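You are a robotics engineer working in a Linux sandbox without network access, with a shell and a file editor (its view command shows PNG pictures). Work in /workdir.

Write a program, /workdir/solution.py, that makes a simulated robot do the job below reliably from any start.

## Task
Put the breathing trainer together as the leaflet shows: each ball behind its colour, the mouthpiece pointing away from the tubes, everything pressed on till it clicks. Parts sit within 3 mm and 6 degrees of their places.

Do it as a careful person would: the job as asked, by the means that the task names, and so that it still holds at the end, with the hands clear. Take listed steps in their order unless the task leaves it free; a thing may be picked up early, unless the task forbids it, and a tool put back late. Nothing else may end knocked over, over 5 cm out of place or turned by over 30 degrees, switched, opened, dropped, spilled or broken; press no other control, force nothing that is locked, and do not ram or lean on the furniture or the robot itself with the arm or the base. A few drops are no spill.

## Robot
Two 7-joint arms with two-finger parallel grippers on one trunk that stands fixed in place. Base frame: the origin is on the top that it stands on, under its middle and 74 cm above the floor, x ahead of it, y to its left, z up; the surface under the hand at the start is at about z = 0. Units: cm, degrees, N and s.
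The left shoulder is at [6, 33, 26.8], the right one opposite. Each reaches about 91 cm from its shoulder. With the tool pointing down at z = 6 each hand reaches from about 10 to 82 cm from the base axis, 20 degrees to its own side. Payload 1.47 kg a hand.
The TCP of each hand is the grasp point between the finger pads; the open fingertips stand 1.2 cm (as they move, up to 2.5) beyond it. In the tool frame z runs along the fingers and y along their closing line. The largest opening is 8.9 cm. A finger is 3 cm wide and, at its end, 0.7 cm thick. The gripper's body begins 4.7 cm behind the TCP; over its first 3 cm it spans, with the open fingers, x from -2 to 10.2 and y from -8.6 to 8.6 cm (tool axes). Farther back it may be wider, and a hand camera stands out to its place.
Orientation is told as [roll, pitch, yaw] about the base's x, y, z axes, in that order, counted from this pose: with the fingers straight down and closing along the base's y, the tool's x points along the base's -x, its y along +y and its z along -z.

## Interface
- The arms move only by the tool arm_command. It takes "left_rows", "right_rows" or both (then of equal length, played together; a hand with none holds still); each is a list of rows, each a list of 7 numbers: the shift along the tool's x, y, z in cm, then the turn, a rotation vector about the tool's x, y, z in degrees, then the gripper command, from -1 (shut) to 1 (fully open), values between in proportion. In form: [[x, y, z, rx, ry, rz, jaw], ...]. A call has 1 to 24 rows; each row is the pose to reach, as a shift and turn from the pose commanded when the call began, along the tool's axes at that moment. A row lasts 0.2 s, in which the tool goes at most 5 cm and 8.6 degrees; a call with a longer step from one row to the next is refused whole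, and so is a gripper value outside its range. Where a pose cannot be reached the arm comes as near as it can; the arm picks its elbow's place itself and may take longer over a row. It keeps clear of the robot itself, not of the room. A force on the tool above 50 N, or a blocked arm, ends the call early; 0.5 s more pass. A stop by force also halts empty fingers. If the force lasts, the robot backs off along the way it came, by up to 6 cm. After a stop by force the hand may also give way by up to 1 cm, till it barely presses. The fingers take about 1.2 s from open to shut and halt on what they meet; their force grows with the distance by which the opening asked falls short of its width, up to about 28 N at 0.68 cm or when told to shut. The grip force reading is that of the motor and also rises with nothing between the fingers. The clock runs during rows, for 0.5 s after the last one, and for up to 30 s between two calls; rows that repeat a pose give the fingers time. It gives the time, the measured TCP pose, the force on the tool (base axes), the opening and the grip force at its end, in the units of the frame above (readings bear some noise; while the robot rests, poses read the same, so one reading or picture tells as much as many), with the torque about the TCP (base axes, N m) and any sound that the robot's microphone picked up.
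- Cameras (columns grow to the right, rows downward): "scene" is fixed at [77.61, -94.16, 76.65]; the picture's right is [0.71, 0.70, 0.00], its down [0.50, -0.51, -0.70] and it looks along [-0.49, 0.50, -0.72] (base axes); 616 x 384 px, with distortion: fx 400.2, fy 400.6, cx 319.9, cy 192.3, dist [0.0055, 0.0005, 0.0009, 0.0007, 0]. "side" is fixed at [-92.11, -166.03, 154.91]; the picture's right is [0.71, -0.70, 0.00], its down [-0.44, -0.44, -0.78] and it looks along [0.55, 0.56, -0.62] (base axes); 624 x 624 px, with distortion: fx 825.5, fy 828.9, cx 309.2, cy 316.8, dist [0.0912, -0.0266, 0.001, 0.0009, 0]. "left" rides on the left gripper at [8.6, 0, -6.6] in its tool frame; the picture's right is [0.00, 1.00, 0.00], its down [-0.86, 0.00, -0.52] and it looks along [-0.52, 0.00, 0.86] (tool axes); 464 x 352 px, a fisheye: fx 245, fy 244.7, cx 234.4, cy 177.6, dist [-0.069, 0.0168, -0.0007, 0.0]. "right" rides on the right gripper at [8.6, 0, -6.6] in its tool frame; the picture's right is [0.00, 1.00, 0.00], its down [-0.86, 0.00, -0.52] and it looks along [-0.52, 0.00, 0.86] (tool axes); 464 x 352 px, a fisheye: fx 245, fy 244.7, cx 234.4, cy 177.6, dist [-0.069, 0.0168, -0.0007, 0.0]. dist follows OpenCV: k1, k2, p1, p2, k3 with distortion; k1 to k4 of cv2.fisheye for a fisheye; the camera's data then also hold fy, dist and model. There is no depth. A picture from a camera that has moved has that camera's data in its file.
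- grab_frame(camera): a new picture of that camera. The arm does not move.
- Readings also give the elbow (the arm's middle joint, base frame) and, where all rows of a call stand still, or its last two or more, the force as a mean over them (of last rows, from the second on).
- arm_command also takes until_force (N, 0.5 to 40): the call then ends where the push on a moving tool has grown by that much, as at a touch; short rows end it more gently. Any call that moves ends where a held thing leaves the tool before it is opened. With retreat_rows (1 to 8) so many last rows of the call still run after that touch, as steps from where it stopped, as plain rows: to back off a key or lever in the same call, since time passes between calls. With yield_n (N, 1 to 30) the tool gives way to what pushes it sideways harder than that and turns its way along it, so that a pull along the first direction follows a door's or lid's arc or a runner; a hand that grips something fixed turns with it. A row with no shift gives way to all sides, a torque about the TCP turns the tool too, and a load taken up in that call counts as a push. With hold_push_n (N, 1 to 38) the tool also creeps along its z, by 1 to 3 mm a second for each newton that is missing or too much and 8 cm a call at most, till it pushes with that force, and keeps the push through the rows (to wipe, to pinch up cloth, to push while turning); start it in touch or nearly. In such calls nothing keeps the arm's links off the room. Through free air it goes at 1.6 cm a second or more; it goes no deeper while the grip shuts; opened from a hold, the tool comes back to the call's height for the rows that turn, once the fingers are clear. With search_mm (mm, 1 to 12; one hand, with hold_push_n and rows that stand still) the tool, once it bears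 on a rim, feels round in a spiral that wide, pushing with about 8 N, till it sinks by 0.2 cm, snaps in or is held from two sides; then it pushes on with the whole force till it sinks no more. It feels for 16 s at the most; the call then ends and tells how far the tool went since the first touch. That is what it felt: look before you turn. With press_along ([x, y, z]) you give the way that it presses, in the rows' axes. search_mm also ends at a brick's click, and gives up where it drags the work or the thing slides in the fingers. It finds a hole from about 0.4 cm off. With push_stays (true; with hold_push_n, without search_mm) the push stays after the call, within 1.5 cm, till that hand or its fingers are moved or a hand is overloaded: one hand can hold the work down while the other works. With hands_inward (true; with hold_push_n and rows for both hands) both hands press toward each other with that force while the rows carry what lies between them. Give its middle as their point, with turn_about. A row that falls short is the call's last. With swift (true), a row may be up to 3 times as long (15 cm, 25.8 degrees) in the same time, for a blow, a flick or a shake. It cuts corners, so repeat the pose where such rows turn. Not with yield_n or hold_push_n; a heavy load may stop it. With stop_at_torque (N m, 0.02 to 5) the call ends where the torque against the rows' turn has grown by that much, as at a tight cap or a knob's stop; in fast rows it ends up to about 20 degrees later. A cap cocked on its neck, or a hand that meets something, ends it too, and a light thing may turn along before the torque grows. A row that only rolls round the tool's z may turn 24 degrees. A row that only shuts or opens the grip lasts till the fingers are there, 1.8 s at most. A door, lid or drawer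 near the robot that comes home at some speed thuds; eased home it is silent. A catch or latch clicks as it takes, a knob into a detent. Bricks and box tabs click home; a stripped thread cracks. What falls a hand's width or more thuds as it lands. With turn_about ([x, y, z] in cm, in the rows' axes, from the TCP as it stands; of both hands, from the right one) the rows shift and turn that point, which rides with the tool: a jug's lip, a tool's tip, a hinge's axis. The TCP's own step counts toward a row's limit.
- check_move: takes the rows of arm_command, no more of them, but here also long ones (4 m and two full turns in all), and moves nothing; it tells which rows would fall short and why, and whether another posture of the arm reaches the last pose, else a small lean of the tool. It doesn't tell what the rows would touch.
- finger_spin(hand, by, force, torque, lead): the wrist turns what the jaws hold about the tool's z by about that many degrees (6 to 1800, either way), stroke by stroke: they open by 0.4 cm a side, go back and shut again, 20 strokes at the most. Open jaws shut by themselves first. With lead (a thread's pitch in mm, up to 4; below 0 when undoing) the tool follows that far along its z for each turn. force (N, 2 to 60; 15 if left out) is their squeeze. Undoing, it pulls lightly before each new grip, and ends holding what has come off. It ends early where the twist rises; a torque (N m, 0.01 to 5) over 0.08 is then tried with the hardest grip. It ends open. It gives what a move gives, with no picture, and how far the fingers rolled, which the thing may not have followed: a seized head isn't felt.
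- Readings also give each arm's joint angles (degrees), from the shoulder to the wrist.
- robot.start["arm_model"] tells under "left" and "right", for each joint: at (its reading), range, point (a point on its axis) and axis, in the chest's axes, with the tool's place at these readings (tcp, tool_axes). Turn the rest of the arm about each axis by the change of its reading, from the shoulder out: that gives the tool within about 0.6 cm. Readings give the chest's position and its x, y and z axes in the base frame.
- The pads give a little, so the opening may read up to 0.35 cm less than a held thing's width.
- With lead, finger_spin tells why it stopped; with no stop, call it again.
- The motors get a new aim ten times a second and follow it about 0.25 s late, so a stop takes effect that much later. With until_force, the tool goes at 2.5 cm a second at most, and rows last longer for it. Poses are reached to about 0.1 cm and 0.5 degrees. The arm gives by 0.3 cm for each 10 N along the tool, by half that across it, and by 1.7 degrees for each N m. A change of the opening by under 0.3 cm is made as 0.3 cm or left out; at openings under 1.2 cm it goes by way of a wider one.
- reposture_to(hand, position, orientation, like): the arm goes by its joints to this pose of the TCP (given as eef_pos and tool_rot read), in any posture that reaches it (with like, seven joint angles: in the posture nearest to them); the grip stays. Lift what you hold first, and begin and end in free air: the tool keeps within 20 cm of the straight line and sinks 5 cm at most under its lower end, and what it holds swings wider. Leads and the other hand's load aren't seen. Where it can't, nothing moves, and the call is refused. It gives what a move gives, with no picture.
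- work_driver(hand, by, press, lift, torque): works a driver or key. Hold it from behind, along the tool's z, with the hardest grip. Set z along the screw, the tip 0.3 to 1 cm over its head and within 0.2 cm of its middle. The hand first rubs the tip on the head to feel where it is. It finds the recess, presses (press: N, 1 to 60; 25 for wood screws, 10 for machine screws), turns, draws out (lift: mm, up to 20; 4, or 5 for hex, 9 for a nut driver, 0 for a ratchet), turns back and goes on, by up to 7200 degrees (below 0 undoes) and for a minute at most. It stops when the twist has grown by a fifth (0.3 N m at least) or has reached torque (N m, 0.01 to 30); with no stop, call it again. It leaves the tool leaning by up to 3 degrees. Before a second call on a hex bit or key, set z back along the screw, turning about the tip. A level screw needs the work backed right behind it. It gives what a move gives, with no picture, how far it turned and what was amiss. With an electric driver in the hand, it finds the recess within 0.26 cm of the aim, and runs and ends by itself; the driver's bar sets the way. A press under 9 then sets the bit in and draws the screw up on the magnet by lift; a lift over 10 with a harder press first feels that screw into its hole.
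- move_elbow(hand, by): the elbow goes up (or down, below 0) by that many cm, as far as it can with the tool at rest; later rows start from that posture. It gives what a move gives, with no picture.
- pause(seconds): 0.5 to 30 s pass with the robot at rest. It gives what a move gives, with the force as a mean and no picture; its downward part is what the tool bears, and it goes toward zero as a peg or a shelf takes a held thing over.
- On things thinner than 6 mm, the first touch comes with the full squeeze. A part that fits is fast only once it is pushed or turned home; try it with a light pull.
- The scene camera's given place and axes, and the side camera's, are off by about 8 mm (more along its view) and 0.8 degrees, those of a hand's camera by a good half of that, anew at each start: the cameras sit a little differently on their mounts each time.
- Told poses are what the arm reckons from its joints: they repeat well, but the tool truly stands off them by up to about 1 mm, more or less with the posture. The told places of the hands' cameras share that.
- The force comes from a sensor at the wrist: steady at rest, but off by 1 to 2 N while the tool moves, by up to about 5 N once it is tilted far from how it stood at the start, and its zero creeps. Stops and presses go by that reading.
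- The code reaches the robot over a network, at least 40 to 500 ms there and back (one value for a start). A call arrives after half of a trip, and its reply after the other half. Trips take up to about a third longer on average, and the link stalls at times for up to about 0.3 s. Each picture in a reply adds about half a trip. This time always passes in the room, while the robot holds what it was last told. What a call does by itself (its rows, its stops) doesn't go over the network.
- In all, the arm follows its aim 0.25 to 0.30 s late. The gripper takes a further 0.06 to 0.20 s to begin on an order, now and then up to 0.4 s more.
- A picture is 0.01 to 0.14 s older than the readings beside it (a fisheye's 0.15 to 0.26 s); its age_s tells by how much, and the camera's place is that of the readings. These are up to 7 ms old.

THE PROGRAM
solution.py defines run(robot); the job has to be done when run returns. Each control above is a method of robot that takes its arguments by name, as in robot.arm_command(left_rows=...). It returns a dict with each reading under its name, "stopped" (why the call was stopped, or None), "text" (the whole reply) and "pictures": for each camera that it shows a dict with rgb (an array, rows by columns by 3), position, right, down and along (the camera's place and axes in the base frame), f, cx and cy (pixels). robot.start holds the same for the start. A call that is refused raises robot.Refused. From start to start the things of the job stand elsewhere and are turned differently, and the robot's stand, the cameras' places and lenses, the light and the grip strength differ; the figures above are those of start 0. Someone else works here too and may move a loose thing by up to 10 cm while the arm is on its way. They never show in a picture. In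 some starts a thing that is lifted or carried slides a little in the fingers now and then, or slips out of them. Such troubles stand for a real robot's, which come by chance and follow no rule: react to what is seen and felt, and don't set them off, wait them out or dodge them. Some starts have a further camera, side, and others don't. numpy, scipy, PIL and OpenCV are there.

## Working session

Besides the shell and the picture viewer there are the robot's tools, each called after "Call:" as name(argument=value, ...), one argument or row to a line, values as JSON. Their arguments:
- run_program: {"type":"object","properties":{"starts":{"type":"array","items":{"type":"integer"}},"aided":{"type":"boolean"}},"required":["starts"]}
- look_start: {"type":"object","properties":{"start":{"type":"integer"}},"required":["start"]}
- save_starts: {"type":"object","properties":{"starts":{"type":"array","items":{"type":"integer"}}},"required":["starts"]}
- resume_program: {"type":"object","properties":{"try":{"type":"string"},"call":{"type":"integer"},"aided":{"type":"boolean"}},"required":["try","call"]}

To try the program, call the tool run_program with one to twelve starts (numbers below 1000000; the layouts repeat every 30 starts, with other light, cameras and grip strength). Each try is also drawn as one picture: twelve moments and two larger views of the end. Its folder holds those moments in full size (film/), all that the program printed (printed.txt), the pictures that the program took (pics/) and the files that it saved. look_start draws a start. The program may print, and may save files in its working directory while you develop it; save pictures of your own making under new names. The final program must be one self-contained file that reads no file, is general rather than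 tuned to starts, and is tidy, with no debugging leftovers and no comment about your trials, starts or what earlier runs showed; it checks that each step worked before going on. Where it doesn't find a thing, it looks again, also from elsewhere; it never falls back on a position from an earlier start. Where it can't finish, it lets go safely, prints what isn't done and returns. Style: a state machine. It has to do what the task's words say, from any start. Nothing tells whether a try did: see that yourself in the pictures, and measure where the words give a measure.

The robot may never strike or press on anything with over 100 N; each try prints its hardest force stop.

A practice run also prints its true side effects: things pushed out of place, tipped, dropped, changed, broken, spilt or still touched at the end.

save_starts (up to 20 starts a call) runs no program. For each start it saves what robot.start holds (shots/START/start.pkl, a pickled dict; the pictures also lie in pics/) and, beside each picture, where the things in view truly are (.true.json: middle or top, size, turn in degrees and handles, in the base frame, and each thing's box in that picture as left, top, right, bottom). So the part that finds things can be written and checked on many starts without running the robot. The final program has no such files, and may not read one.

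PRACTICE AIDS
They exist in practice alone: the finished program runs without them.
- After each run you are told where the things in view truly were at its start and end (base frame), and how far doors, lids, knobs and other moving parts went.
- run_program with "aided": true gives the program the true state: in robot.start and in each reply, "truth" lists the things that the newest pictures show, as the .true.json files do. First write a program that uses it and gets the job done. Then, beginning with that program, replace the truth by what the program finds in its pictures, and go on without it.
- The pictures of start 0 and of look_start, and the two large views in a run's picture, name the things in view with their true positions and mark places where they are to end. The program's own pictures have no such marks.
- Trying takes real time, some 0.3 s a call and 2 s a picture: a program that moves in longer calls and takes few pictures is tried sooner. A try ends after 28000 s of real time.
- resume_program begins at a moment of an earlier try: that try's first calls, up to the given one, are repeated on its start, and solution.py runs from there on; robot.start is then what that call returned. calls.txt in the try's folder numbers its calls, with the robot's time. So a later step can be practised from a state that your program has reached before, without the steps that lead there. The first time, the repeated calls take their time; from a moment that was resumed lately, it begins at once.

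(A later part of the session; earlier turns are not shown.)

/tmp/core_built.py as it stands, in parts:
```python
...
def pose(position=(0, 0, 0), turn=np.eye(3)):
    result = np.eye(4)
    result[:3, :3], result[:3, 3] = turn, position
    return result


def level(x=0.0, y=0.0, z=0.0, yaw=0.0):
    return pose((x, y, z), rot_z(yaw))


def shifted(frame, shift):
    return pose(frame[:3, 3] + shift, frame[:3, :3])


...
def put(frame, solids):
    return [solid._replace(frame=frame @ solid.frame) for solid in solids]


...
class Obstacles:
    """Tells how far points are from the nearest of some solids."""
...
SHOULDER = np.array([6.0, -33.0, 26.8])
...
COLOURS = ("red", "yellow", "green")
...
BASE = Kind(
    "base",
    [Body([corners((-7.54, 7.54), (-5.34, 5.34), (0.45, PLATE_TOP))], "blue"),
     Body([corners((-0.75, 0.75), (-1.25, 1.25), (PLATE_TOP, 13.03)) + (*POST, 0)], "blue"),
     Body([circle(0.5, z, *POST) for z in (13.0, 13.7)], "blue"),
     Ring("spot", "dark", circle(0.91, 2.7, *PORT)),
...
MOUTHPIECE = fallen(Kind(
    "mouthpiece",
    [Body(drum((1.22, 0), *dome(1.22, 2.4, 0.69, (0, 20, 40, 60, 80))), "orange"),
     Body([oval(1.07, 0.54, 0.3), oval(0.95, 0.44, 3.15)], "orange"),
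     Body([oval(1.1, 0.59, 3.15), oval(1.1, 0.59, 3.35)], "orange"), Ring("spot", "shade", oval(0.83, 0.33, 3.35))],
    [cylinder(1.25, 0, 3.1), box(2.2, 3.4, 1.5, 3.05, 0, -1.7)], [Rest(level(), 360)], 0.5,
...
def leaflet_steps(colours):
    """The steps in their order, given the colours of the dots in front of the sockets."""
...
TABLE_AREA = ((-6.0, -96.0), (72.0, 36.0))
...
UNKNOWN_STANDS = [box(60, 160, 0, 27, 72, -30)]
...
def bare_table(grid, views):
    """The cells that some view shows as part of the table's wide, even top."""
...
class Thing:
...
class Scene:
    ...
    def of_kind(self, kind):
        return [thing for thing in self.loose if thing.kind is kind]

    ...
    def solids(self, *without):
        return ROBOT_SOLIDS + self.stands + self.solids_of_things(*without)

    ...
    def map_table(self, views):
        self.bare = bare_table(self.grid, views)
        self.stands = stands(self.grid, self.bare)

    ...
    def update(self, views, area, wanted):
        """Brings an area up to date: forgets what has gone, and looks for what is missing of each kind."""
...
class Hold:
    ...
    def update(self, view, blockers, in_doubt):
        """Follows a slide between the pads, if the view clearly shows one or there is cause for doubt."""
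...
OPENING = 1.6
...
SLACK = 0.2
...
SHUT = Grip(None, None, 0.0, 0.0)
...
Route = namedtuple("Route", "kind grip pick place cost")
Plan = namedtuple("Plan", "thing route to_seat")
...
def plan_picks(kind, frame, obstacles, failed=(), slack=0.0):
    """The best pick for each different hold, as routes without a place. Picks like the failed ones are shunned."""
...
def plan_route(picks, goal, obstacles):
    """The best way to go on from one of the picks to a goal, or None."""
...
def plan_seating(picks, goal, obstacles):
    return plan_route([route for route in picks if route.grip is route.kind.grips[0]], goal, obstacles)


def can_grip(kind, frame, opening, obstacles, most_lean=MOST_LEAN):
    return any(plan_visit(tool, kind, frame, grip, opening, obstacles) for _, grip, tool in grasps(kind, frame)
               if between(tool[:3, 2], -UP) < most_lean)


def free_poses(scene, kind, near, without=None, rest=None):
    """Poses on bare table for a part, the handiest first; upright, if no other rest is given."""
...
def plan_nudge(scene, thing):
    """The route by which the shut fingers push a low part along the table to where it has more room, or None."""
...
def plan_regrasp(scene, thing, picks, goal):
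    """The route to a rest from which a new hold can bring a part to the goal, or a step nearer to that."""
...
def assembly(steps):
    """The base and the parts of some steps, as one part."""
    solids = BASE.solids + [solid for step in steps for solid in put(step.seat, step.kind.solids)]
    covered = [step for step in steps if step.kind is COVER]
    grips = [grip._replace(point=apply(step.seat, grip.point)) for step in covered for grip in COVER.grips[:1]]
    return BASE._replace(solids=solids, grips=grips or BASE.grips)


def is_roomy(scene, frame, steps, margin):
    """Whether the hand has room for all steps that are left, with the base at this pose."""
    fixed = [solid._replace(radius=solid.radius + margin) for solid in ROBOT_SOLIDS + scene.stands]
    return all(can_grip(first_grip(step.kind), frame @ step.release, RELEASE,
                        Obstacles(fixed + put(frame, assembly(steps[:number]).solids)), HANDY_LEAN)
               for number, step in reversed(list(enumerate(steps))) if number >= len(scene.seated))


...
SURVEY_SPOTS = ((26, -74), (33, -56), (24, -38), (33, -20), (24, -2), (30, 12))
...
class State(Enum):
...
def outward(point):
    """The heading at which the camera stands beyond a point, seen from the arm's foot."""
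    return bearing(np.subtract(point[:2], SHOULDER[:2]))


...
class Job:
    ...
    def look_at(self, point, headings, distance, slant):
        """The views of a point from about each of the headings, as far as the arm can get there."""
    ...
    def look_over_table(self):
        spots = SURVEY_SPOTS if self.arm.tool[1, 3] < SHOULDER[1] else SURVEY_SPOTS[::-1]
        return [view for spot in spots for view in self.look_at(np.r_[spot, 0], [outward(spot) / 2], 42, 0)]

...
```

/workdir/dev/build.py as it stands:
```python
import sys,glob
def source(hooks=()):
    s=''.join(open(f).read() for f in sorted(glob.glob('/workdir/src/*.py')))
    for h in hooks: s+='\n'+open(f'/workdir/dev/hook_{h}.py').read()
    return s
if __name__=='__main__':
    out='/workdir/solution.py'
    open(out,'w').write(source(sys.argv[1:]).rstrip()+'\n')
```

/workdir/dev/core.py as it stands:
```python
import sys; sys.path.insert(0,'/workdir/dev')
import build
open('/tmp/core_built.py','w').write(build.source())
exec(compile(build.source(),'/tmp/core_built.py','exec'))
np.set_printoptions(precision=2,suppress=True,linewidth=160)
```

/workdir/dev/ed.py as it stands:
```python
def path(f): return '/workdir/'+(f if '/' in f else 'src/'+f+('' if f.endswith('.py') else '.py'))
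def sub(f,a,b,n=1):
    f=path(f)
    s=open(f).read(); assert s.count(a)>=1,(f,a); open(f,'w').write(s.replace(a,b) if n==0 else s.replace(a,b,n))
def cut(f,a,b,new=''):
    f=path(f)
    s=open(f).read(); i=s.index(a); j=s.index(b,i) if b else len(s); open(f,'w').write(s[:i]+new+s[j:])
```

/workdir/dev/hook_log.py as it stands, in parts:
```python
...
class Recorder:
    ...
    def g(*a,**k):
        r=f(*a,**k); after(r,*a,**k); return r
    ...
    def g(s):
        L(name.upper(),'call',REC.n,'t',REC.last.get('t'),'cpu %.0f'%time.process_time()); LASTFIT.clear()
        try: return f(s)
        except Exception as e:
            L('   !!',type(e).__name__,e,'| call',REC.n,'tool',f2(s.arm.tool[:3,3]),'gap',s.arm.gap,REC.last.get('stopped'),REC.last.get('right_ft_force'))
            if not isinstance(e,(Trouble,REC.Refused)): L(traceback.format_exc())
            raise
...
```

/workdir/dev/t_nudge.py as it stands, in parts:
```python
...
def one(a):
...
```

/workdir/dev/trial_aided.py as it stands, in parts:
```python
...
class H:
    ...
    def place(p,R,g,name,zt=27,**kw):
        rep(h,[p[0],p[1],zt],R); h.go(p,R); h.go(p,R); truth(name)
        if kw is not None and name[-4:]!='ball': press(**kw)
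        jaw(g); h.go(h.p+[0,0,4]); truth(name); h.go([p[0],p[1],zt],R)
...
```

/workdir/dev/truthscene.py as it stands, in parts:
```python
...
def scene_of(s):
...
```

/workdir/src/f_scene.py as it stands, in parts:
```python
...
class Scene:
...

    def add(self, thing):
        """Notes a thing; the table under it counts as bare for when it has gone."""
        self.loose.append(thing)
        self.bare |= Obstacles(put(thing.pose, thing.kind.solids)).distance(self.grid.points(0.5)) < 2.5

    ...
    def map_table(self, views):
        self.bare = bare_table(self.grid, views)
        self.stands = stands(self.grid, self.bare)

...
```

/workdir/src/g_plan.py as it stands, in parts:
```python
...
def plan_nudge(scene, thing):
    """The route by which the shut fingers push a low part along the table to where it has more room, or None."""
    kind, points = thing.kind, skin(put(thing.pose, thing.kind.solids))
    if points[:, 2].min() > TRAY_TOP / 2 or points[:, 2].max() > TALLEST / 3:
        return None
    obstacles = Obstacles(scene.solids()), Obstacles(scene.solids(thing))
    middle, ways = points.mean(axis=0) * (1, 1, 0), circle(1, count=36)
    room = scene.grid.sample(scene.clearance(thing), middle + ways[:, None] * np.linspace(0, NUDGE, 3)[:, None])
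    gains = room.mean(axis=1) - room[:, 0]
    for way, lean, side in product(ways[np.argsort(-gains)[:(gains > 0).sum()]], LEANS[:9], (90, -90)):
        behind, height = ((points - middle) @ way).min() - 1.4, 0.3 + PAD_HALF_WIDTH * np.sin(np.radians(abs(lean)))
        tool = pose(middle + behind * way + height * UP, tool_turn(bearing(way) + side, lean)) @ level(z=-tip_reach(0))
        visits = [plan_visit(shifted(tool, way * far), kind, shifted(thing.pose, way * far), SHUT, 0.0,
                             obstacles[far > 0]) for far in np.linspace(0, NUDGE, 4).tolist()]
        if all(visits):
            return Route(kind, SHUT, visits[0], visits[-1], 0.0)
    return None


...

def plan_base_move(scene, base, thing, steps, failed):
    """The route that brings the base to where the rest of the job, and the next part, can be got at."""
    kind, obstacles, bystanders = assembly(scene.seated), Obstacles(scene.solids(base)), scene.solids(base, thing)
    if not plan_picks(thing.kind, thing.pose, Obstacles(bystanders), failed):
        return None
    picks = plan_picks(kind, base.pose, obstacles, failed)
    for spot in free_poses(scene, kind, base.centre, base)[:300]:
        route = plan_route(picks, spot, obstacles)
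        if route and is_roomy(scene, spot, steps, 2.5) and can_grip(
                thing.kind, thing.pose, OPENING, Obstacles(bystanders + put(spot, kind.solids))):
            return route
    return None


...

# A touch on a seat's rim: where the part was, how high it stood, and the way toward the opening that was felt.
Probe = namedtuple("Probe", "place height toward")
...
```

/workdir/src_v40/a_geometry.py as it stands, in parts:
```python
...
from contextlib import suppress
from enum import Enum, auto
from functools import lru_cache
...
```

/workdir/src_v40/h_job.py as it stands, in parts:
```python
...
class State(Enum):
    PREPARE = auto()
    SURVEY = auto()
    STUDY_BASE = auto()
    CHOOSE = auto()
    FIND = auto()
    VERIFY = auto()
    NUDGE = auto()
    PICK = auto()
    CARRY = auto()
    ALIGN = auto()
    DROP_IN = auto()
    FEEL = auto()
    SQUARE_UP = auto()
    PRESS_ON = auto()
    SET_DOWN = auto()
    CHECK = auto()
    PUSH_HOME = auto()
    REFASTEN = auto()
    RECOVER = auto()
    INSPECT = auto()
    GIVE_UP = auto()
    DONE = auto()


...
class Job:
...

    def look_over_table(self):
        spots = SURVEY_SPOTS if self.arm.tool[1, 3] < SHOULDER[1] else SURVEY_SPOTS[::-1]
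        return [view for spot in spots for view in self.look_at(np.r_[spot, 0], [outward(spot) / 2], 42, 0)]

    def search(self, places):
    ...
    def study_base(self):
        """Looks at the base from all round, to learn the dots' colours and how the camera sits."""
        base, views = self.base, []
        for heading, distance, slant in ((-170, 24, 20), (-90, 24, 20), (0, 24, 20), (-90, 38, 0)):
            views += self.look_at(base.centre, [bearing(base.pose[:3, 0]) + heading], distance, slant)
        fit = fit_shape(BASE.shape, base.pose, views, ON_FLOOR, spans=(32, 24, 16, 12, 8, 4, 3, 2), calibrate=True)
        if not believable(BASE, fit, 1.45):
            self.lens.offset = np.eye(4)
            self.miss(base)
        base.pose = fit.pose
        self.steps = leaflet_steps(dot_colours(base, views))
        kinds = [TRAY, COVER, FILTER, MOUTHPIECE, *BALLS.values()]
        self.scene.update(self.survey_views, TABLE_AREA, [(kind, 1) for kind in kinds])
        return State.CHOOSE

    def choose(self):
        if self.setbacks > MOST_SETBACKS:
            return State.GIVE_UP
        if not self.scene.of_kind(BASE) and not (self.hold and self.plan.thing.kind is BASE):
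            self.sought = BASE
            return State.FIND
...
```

View /tmp/leaf.png

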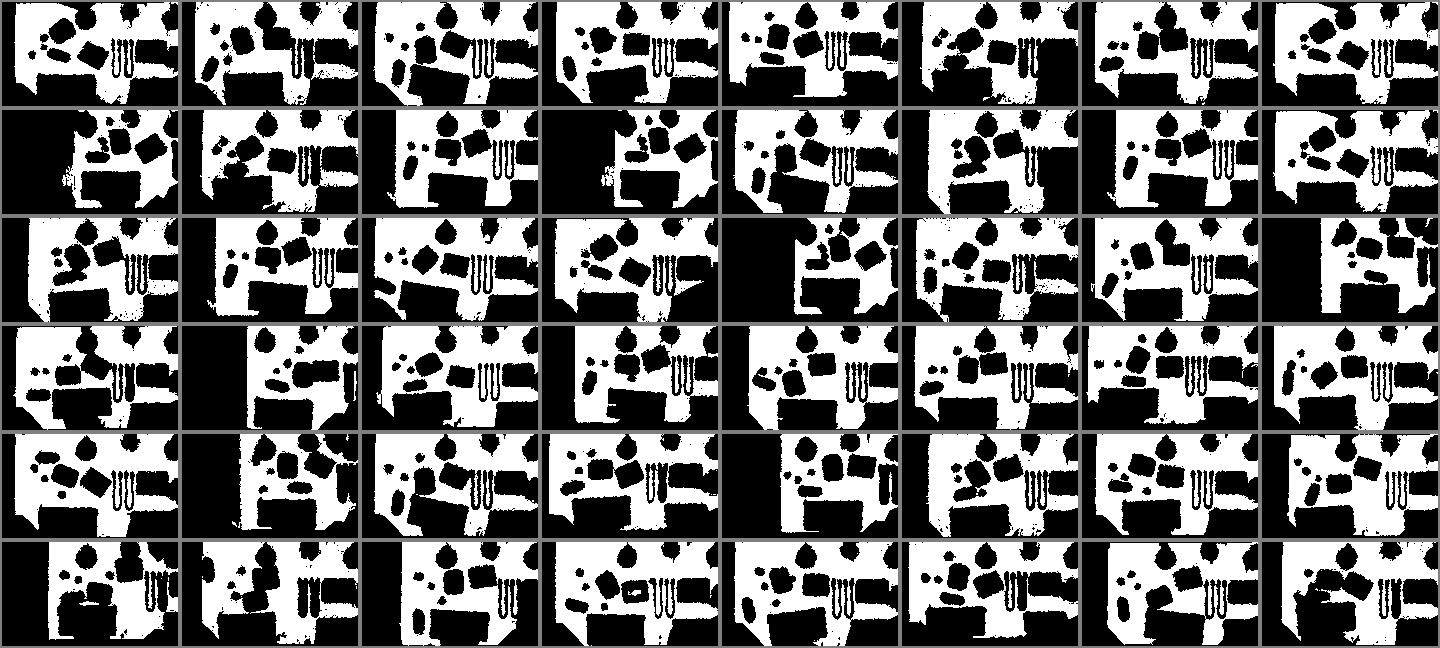

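```bash
cd /workdir/dev; cat > /tmp/e2.py <<'E'
import sys; sys.path.insert(0,'/workdir/dev')
from ed import *
sub('a_geometry','from enum import','from copy import copy\nfrom enum import')
sub('f_scene','''        self.bare = bare_table(self.grid, views)
''','''        self.bare |= bare_table(self.grid, views)
''')
sub('f_scene','''    def add(self, thing):
''','''    def supposing(self, thing, frame):
        """The scene as it would be with a thing at another pose."""
        scene = copy(self)
        scene.loose = [Thing(one.kind, frame) if one is thing else one for one in self.loose]
        return scene

    def add(self, thing):
''')
cut('g_plan','def plan_base_move(','# A touch on a seat','''def plan_part_move(scene, thing, steps, failed, slack=0.0):
    """The plan that brings a part to its seat, or a step nearer to that, with the base where it is; or None."""
    goal = scene.of_kind(BASE)[0].pose @ steps[len(scene.seated)].release
    obstacles = Obstacles(scene.solids(thing))
    picks = plan_picks(thing.kind, thing.pose, obstacles, failed, slack)
    route = plan_seating(picks, goal, obstacles)
    detour = None if route and thing.is_upright else plan_regrasp(scene, thing, picks, goal)
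    return Plan(thing, detour, False) if detour else route and Plan(thing, route, True)


def plan_base_move(scene, thing, steps, failed):
    """The plan that brings the base to where the next part, and the rest of the job, can be got at; or None."""
    base, kind = scene.of_kind(BASE)[0], assembly(scene.seated)
    obstacles, bystanders = Obstacles(scene.solids(base)), scene.solids(base, thing)
    if not plan_picks(thing.kind, thing.pose, Obstacles(bystanders), failed):
        return None
    picks = plan_picks(kind, base.pose, obstacles, failed)
    routes = (plan_route(picks, spot, obstacles) for spot in free_poses(scene, kind, base.centre, base)[:300])
    handy = (route for route in routes if route and is_roomy(scene, route.place.part, steps, 2.5)
             and can_grip(thing.kind, thing.pose, OPENING, Obstacles(bystanders + put(route.place.part, kind.solids))))
    return next((Plan(base, route, False) for route in islice(handy, 5)
                 if plan_part_move(scene.supposing(base, route.place.part), thing, steps, failed)), None)


def plan_next(scene, thing, steps, failed):
    """What to move next, by which route, and whether that ends in the part's seat; None if nothing helps."""
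    first, second = plan_part_move, plan_base_move
    if not is_roomy(scene, scene.of_kind(BASE)[0].pose, steps, 1.0):
        first, second = second, first
    return (first(scene, thing, steps, failed) or second(scene, thing, steps, failed)
            or plan_part_move(scene, thing, steps, failed, SLACK) or plan_nudge(scene, thing))


''')
sub('g_plan','''    """The route by which the shut fingers push a low part along the table to where it has more room, or None."""''','''    """The plan by which the shut fingers push a low part along the table to where it has more room, or None."""''')
sub('g_plan','''            return Route(kind, SHUT, visits[0], visits[-1], 0.0)''','''            return Plan(thing, Route(kind, SHUT, visits[0], visits[-1], 0.0), False)''')
sub('h_job','''    STUDY_BASE = auto()
''','''    STUDY_BASE = auto()
    FIND_LEAFLET = auto()
''')
sub('h_job','''    def look_over_table(self):
        spots = SURVEY_SPOTS if self.arm.tool[1, 3] < SHOULDER[1] else SURVEY_SPOTS[::-1]
        return [view for spot in spots for view in self.look_at(np.r_[spot, 0], [outward(spot) / 2], 42, 0)]
''','''    def look_over_table(self, aside=0):
        spots = SURVEY_SPOTS if self.arm.tool[1, 3] < SHOULDER[1] else SURVEY_SPOTS[::-1]
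        return [view for spot in spots for view in self.look_at(np.r_[spot, 0], [outward(spot) / 2 + aside], 42, 0)]
''')
sub('h_job','''        self.scene.update(self.survey_views, TABLE_AREA, [(kind, 1) for kind in kinds])
        return State.CHOOSE
''','''        self.scene.update(self.survey_views, TABLE_AREA, [(kind, 1) for kind in kinds])
        return State.FIND_LEAFLET if self.scene.stands is UNKNOWN_STANDS else State.CHOOSE

    def find_leaflet(self):
        """Maps the table again from other places. Till the leaflet is found, the whole back of the table is shunned."""
        self.scene.map_table(self.survey_views + self.look_over_table(aside=45))
        return State.CHOOSE
''')
E
python3 /tmp/e2.py; cat t_nudge.py | head -30; cat t_fall.py | head -40; (time python3 t_plan.py) 2>&1 | cut -c1-220
```

```text
from truthscene import *
import time
from multiprocessing import Pool
def one(a):
    r,az,yaw,ri,ki=a
    sc=scene_of(5); g=sc.grid; sc.bare=(g.y>-60)&(g.y<30)&(g.x<46)&(g.x>-2); steps=leaflet_steps(COLOURS)
    for st in steps[:ki]: sc.loose.remove(sc.of_kind(st.kind)[0]); sc.seated.append(st)
    kind=steps[ki].kind; sc.loose.remove(sc.of_kind(kind)[0]); p=SHOULDER+rot_z(az)[:,0]*r
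    th=Thing(kind,level(*p[:2],0,yaw)@kind.rests[ri].pose); th.pose=shifted(th.pose,(p-apply(th.pose,skin(kind.solids).mean(0)))*(1,1,0)); sc.loose.append(th); out=[]; t0=time.time()
    for k in range(5):
        P=plan_next(sc,th,steps,())
        if not P: out.append('NONE'); break
        t,R=P.thing,P.route
        if P.to_seat: break
        out.append('%s%s(%d>%d)(%.0f,%.0f)'%(R.kind.name[0],'NUDGE' if R.grip is SHUT else '',between(R.pick.tool[:3,2],-UP),between(R.place.tool[:3,2],-UP),*(R.place.part-t.pose)[:2,3])); t.pose=R.place.part
    return '%s %s %.0fs '%(kind.name,a,time.time()-t0)+' '.join(out)
if __name__=='__main__':
    jobs=[(r,az,yaw,ri,8) for r in (9.5,10,11) for az,yaw,ri in ((-54,13,2),(-54,103,2),(-54,193,2),(-54,283,2),(-10,40,0),(-80,0,1))]
    for l in Pool(2).imap(one,jobs): print(l,flush=True)
from truthscene import *
import time,sys
from multiprocessing import Pool
def one(a):
    s,ki,ri=a; rng=np.random.default_rng(s*100+ki*10+ri)
    sc=scene_of(s)
    if sc.stands is None:
        sheet=level(47,-45,0,0)@pose(turn=rot_y(LEAFLET_TILT)); sc.stands=put(sheet,[box(12,LEAFLET_WIDTH+2,0,LEAFLET_LENGTH,6)])
    ys=[t.pose[1,3] for t in sc.loose]; g=sc.grid; sc.bare=(g.y>min(ys)-6)&(g.y<max(ys)+8)&(g.x<46)
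    steps=leaflet_steps(COLOURS); t0=time.time()
    for st in steps[:ki]: sc.loose.remove(sc.of_kind(st.kind)[0]); sc.seated.append(st)
    kind=steps[ki].kind; th=sc.of_kind(kind)[0]; sc.loose.remove(th); c=th.centre; base=sc.of_kind(BASE)[0]
    while True:
        p=c+(base.centre-c)*rng.uniform(0,.6)+rng.normal(0,5,3); th=Thing(kind,level(*p[:2],0,rng.uniform(0,360))@kind.rests[ri].pose)
        if Obstacles(sc.solids()).distance(skin(put(th.pose,kind.solids))+(0,0,.1)).min()>0: break
    sc.loose.append(th); out=[]; at=th.centre
    for k in range(6):
        P=plan_next(sc,th,steps,())
        if not P: out.append('NONE'); break
        t,r=P.thing,P.route
        if P.to_seat: break
        t.pose=r.place.part; out.append('%s%d(%d>%d)'%(r.kind.name[0],[x is rest_of(t.kind,t.pose) for x in t.kind.rests].index(True),between(r.pick.tool[:3,2],-UP),between(r.place.tool[:3,2],-UP)))
    return '%s r%d s%d (%.0f,%.0f) %.0fs '%(kind.name,ri,s,*at[:2],time.time()-t0)+' '.join(out)
if __name__=='__main__':
    st=leaflet_steps(COLOURS); n=int(sys.argv[1]); o=int(sys.argv[2]); jobs=[((7*ki+3*ri+11*k+o)%30,ki,ri) for ki in map(int,sys.argv[3:] or (1,6,7,8)) for ri in range(len(st[ki].kind.rests)) for k in range(n)]
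    for l in Pool(2).imap(one,jobs): print(l,flush=True)
0 29s move mou (23,-76,-251)>(18,-60,0) 40/0.4>1/0.4
1 28s 
2 26s move mou (16,-22,-181)>(30,-18,0) 31/2.9>10/0.4
3 28s 
4 24s 
5 31s move mou (13,-41,-77)>(19,-40,-77) 31/0.9>31/0.5 | move mou (19,-40,-77)>(36,-34,0) 31/0.3>31/1.5 | move mou (36,-34,0)>(36,-36,-150) 40/0.5>1/0.2
6 22s 
7 28s move mou (23,-16,-88)>(33,-21,180) 0/1.9>41/2.8
8 29s move mou (23,-70,54)>(18,-60,-30) 40/0.1>1/0.3
9 27s red 22/2.0>11/1.8
10 23s 
11 23s move mou (27,-74,-153)>(21,-60,150) 0/0.1>41/2.3
12 24s 
13 25s move mou (23,-74,-259)>(21,-60,60) 40/0.3>1/0.4
14 26s move mou (18,-73,-218)>(18,-63,-120) 31/0.8>10/0.3
15 28s move mou (15,-40,-39)>(36,-36,-30) 31/0.3>31/1.5
16 24s move cov (46,-69,-188)>(24,-63,0) 0/0.2>0/0.1
17 24s 
18 27s 
19 39s move bas (24,-40,-149)>(24,-39,90) 31/0.2>31/1.9 | move mou (20,-56,-133)>(24,-54,120) 0/0.5>41/2.3
20 25s 
21 25s move mou (21,-62,-15)>(21,-60,120) 40/0.4>1/0.3
22 40s move bas (32,-23,-99)>(33,-18,-90) 0/0.0>0/0.0 | move mou (19,-48,15)>(30,-48,150) 31/0.4>10/0.4
23 33s move bas (39,-41,-260)>(36,-39,-90) 0/0.0>0/0.0 | move mou (35,-57,-178)>(27,-54,120) 0/0.1>41/2.6
24 28s move mou (19,-52,28)>(24,-54,90) 40/0.4>1/0.4
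25 38s move bas (26,-48,-150)>(30,-51,90) 0/0.0>0/0.1
26 38s move bas (22,-52,-163)>(24,-54,0) 0/0.0>0/0.0 | move mou (16,-69,-181)>(18,-66,90) 0/0.2>41/2.5
27 25s 
28 25s 
29 26s move mou (35,-68,-6)>(18,-60,60) 40/0.2>1/0.8

real	7m6.050s
user	13m50.440s
sys	0m1.107s
```

```bash
cd /workdir/dev; cat > t_233.py <<'E'
from truthscene import *
import time
sc=scene_of(23); sc.stands=UNKNOWN_STANDS; g=sc.grid; sc.bare=(g.y>-80)&(g.y<0)&(g.x<46)&(g.x>-2); steps=leaflet_steps(COLOURS)
for st in steps[:8]: sc.loose.remove(sc.of_kind(st.kind)[0]); sc.seated.append(st)
sc.of_kind(BASE)[0].pose=level(15,-12,0,120)
th=sc.of_kind(MOUTHPIECE)[0]; th.pose=shifted(th.pose,(np.array([34.56,-55.24,0])-th.centre)*(1,1,0))
for k in range(6):
    t0=time.time(); P=plan_next(sc,th,steps,())
    if not P: print('NONE',time.time()-t0); break
    t,R=P.thing,P.route
    print(R.kind.name,'NUDGE'*(R.grip is SHUT),P.to_seat,t.pose[:2,3],R.place.part[:2,3],'%.0fs'%(time.time()-t0))
    if P.to_seat: break
    t.pose=R.place.part
E
python3 t_233.py; cd ..; python3 dev/build.py log
```

```text
mouthpiece  False [ 34.61 -56.77] [ 30. -51.] 1s
mouthpiece  True [ 30. -51.] [15.2  -6.34] 1s
```

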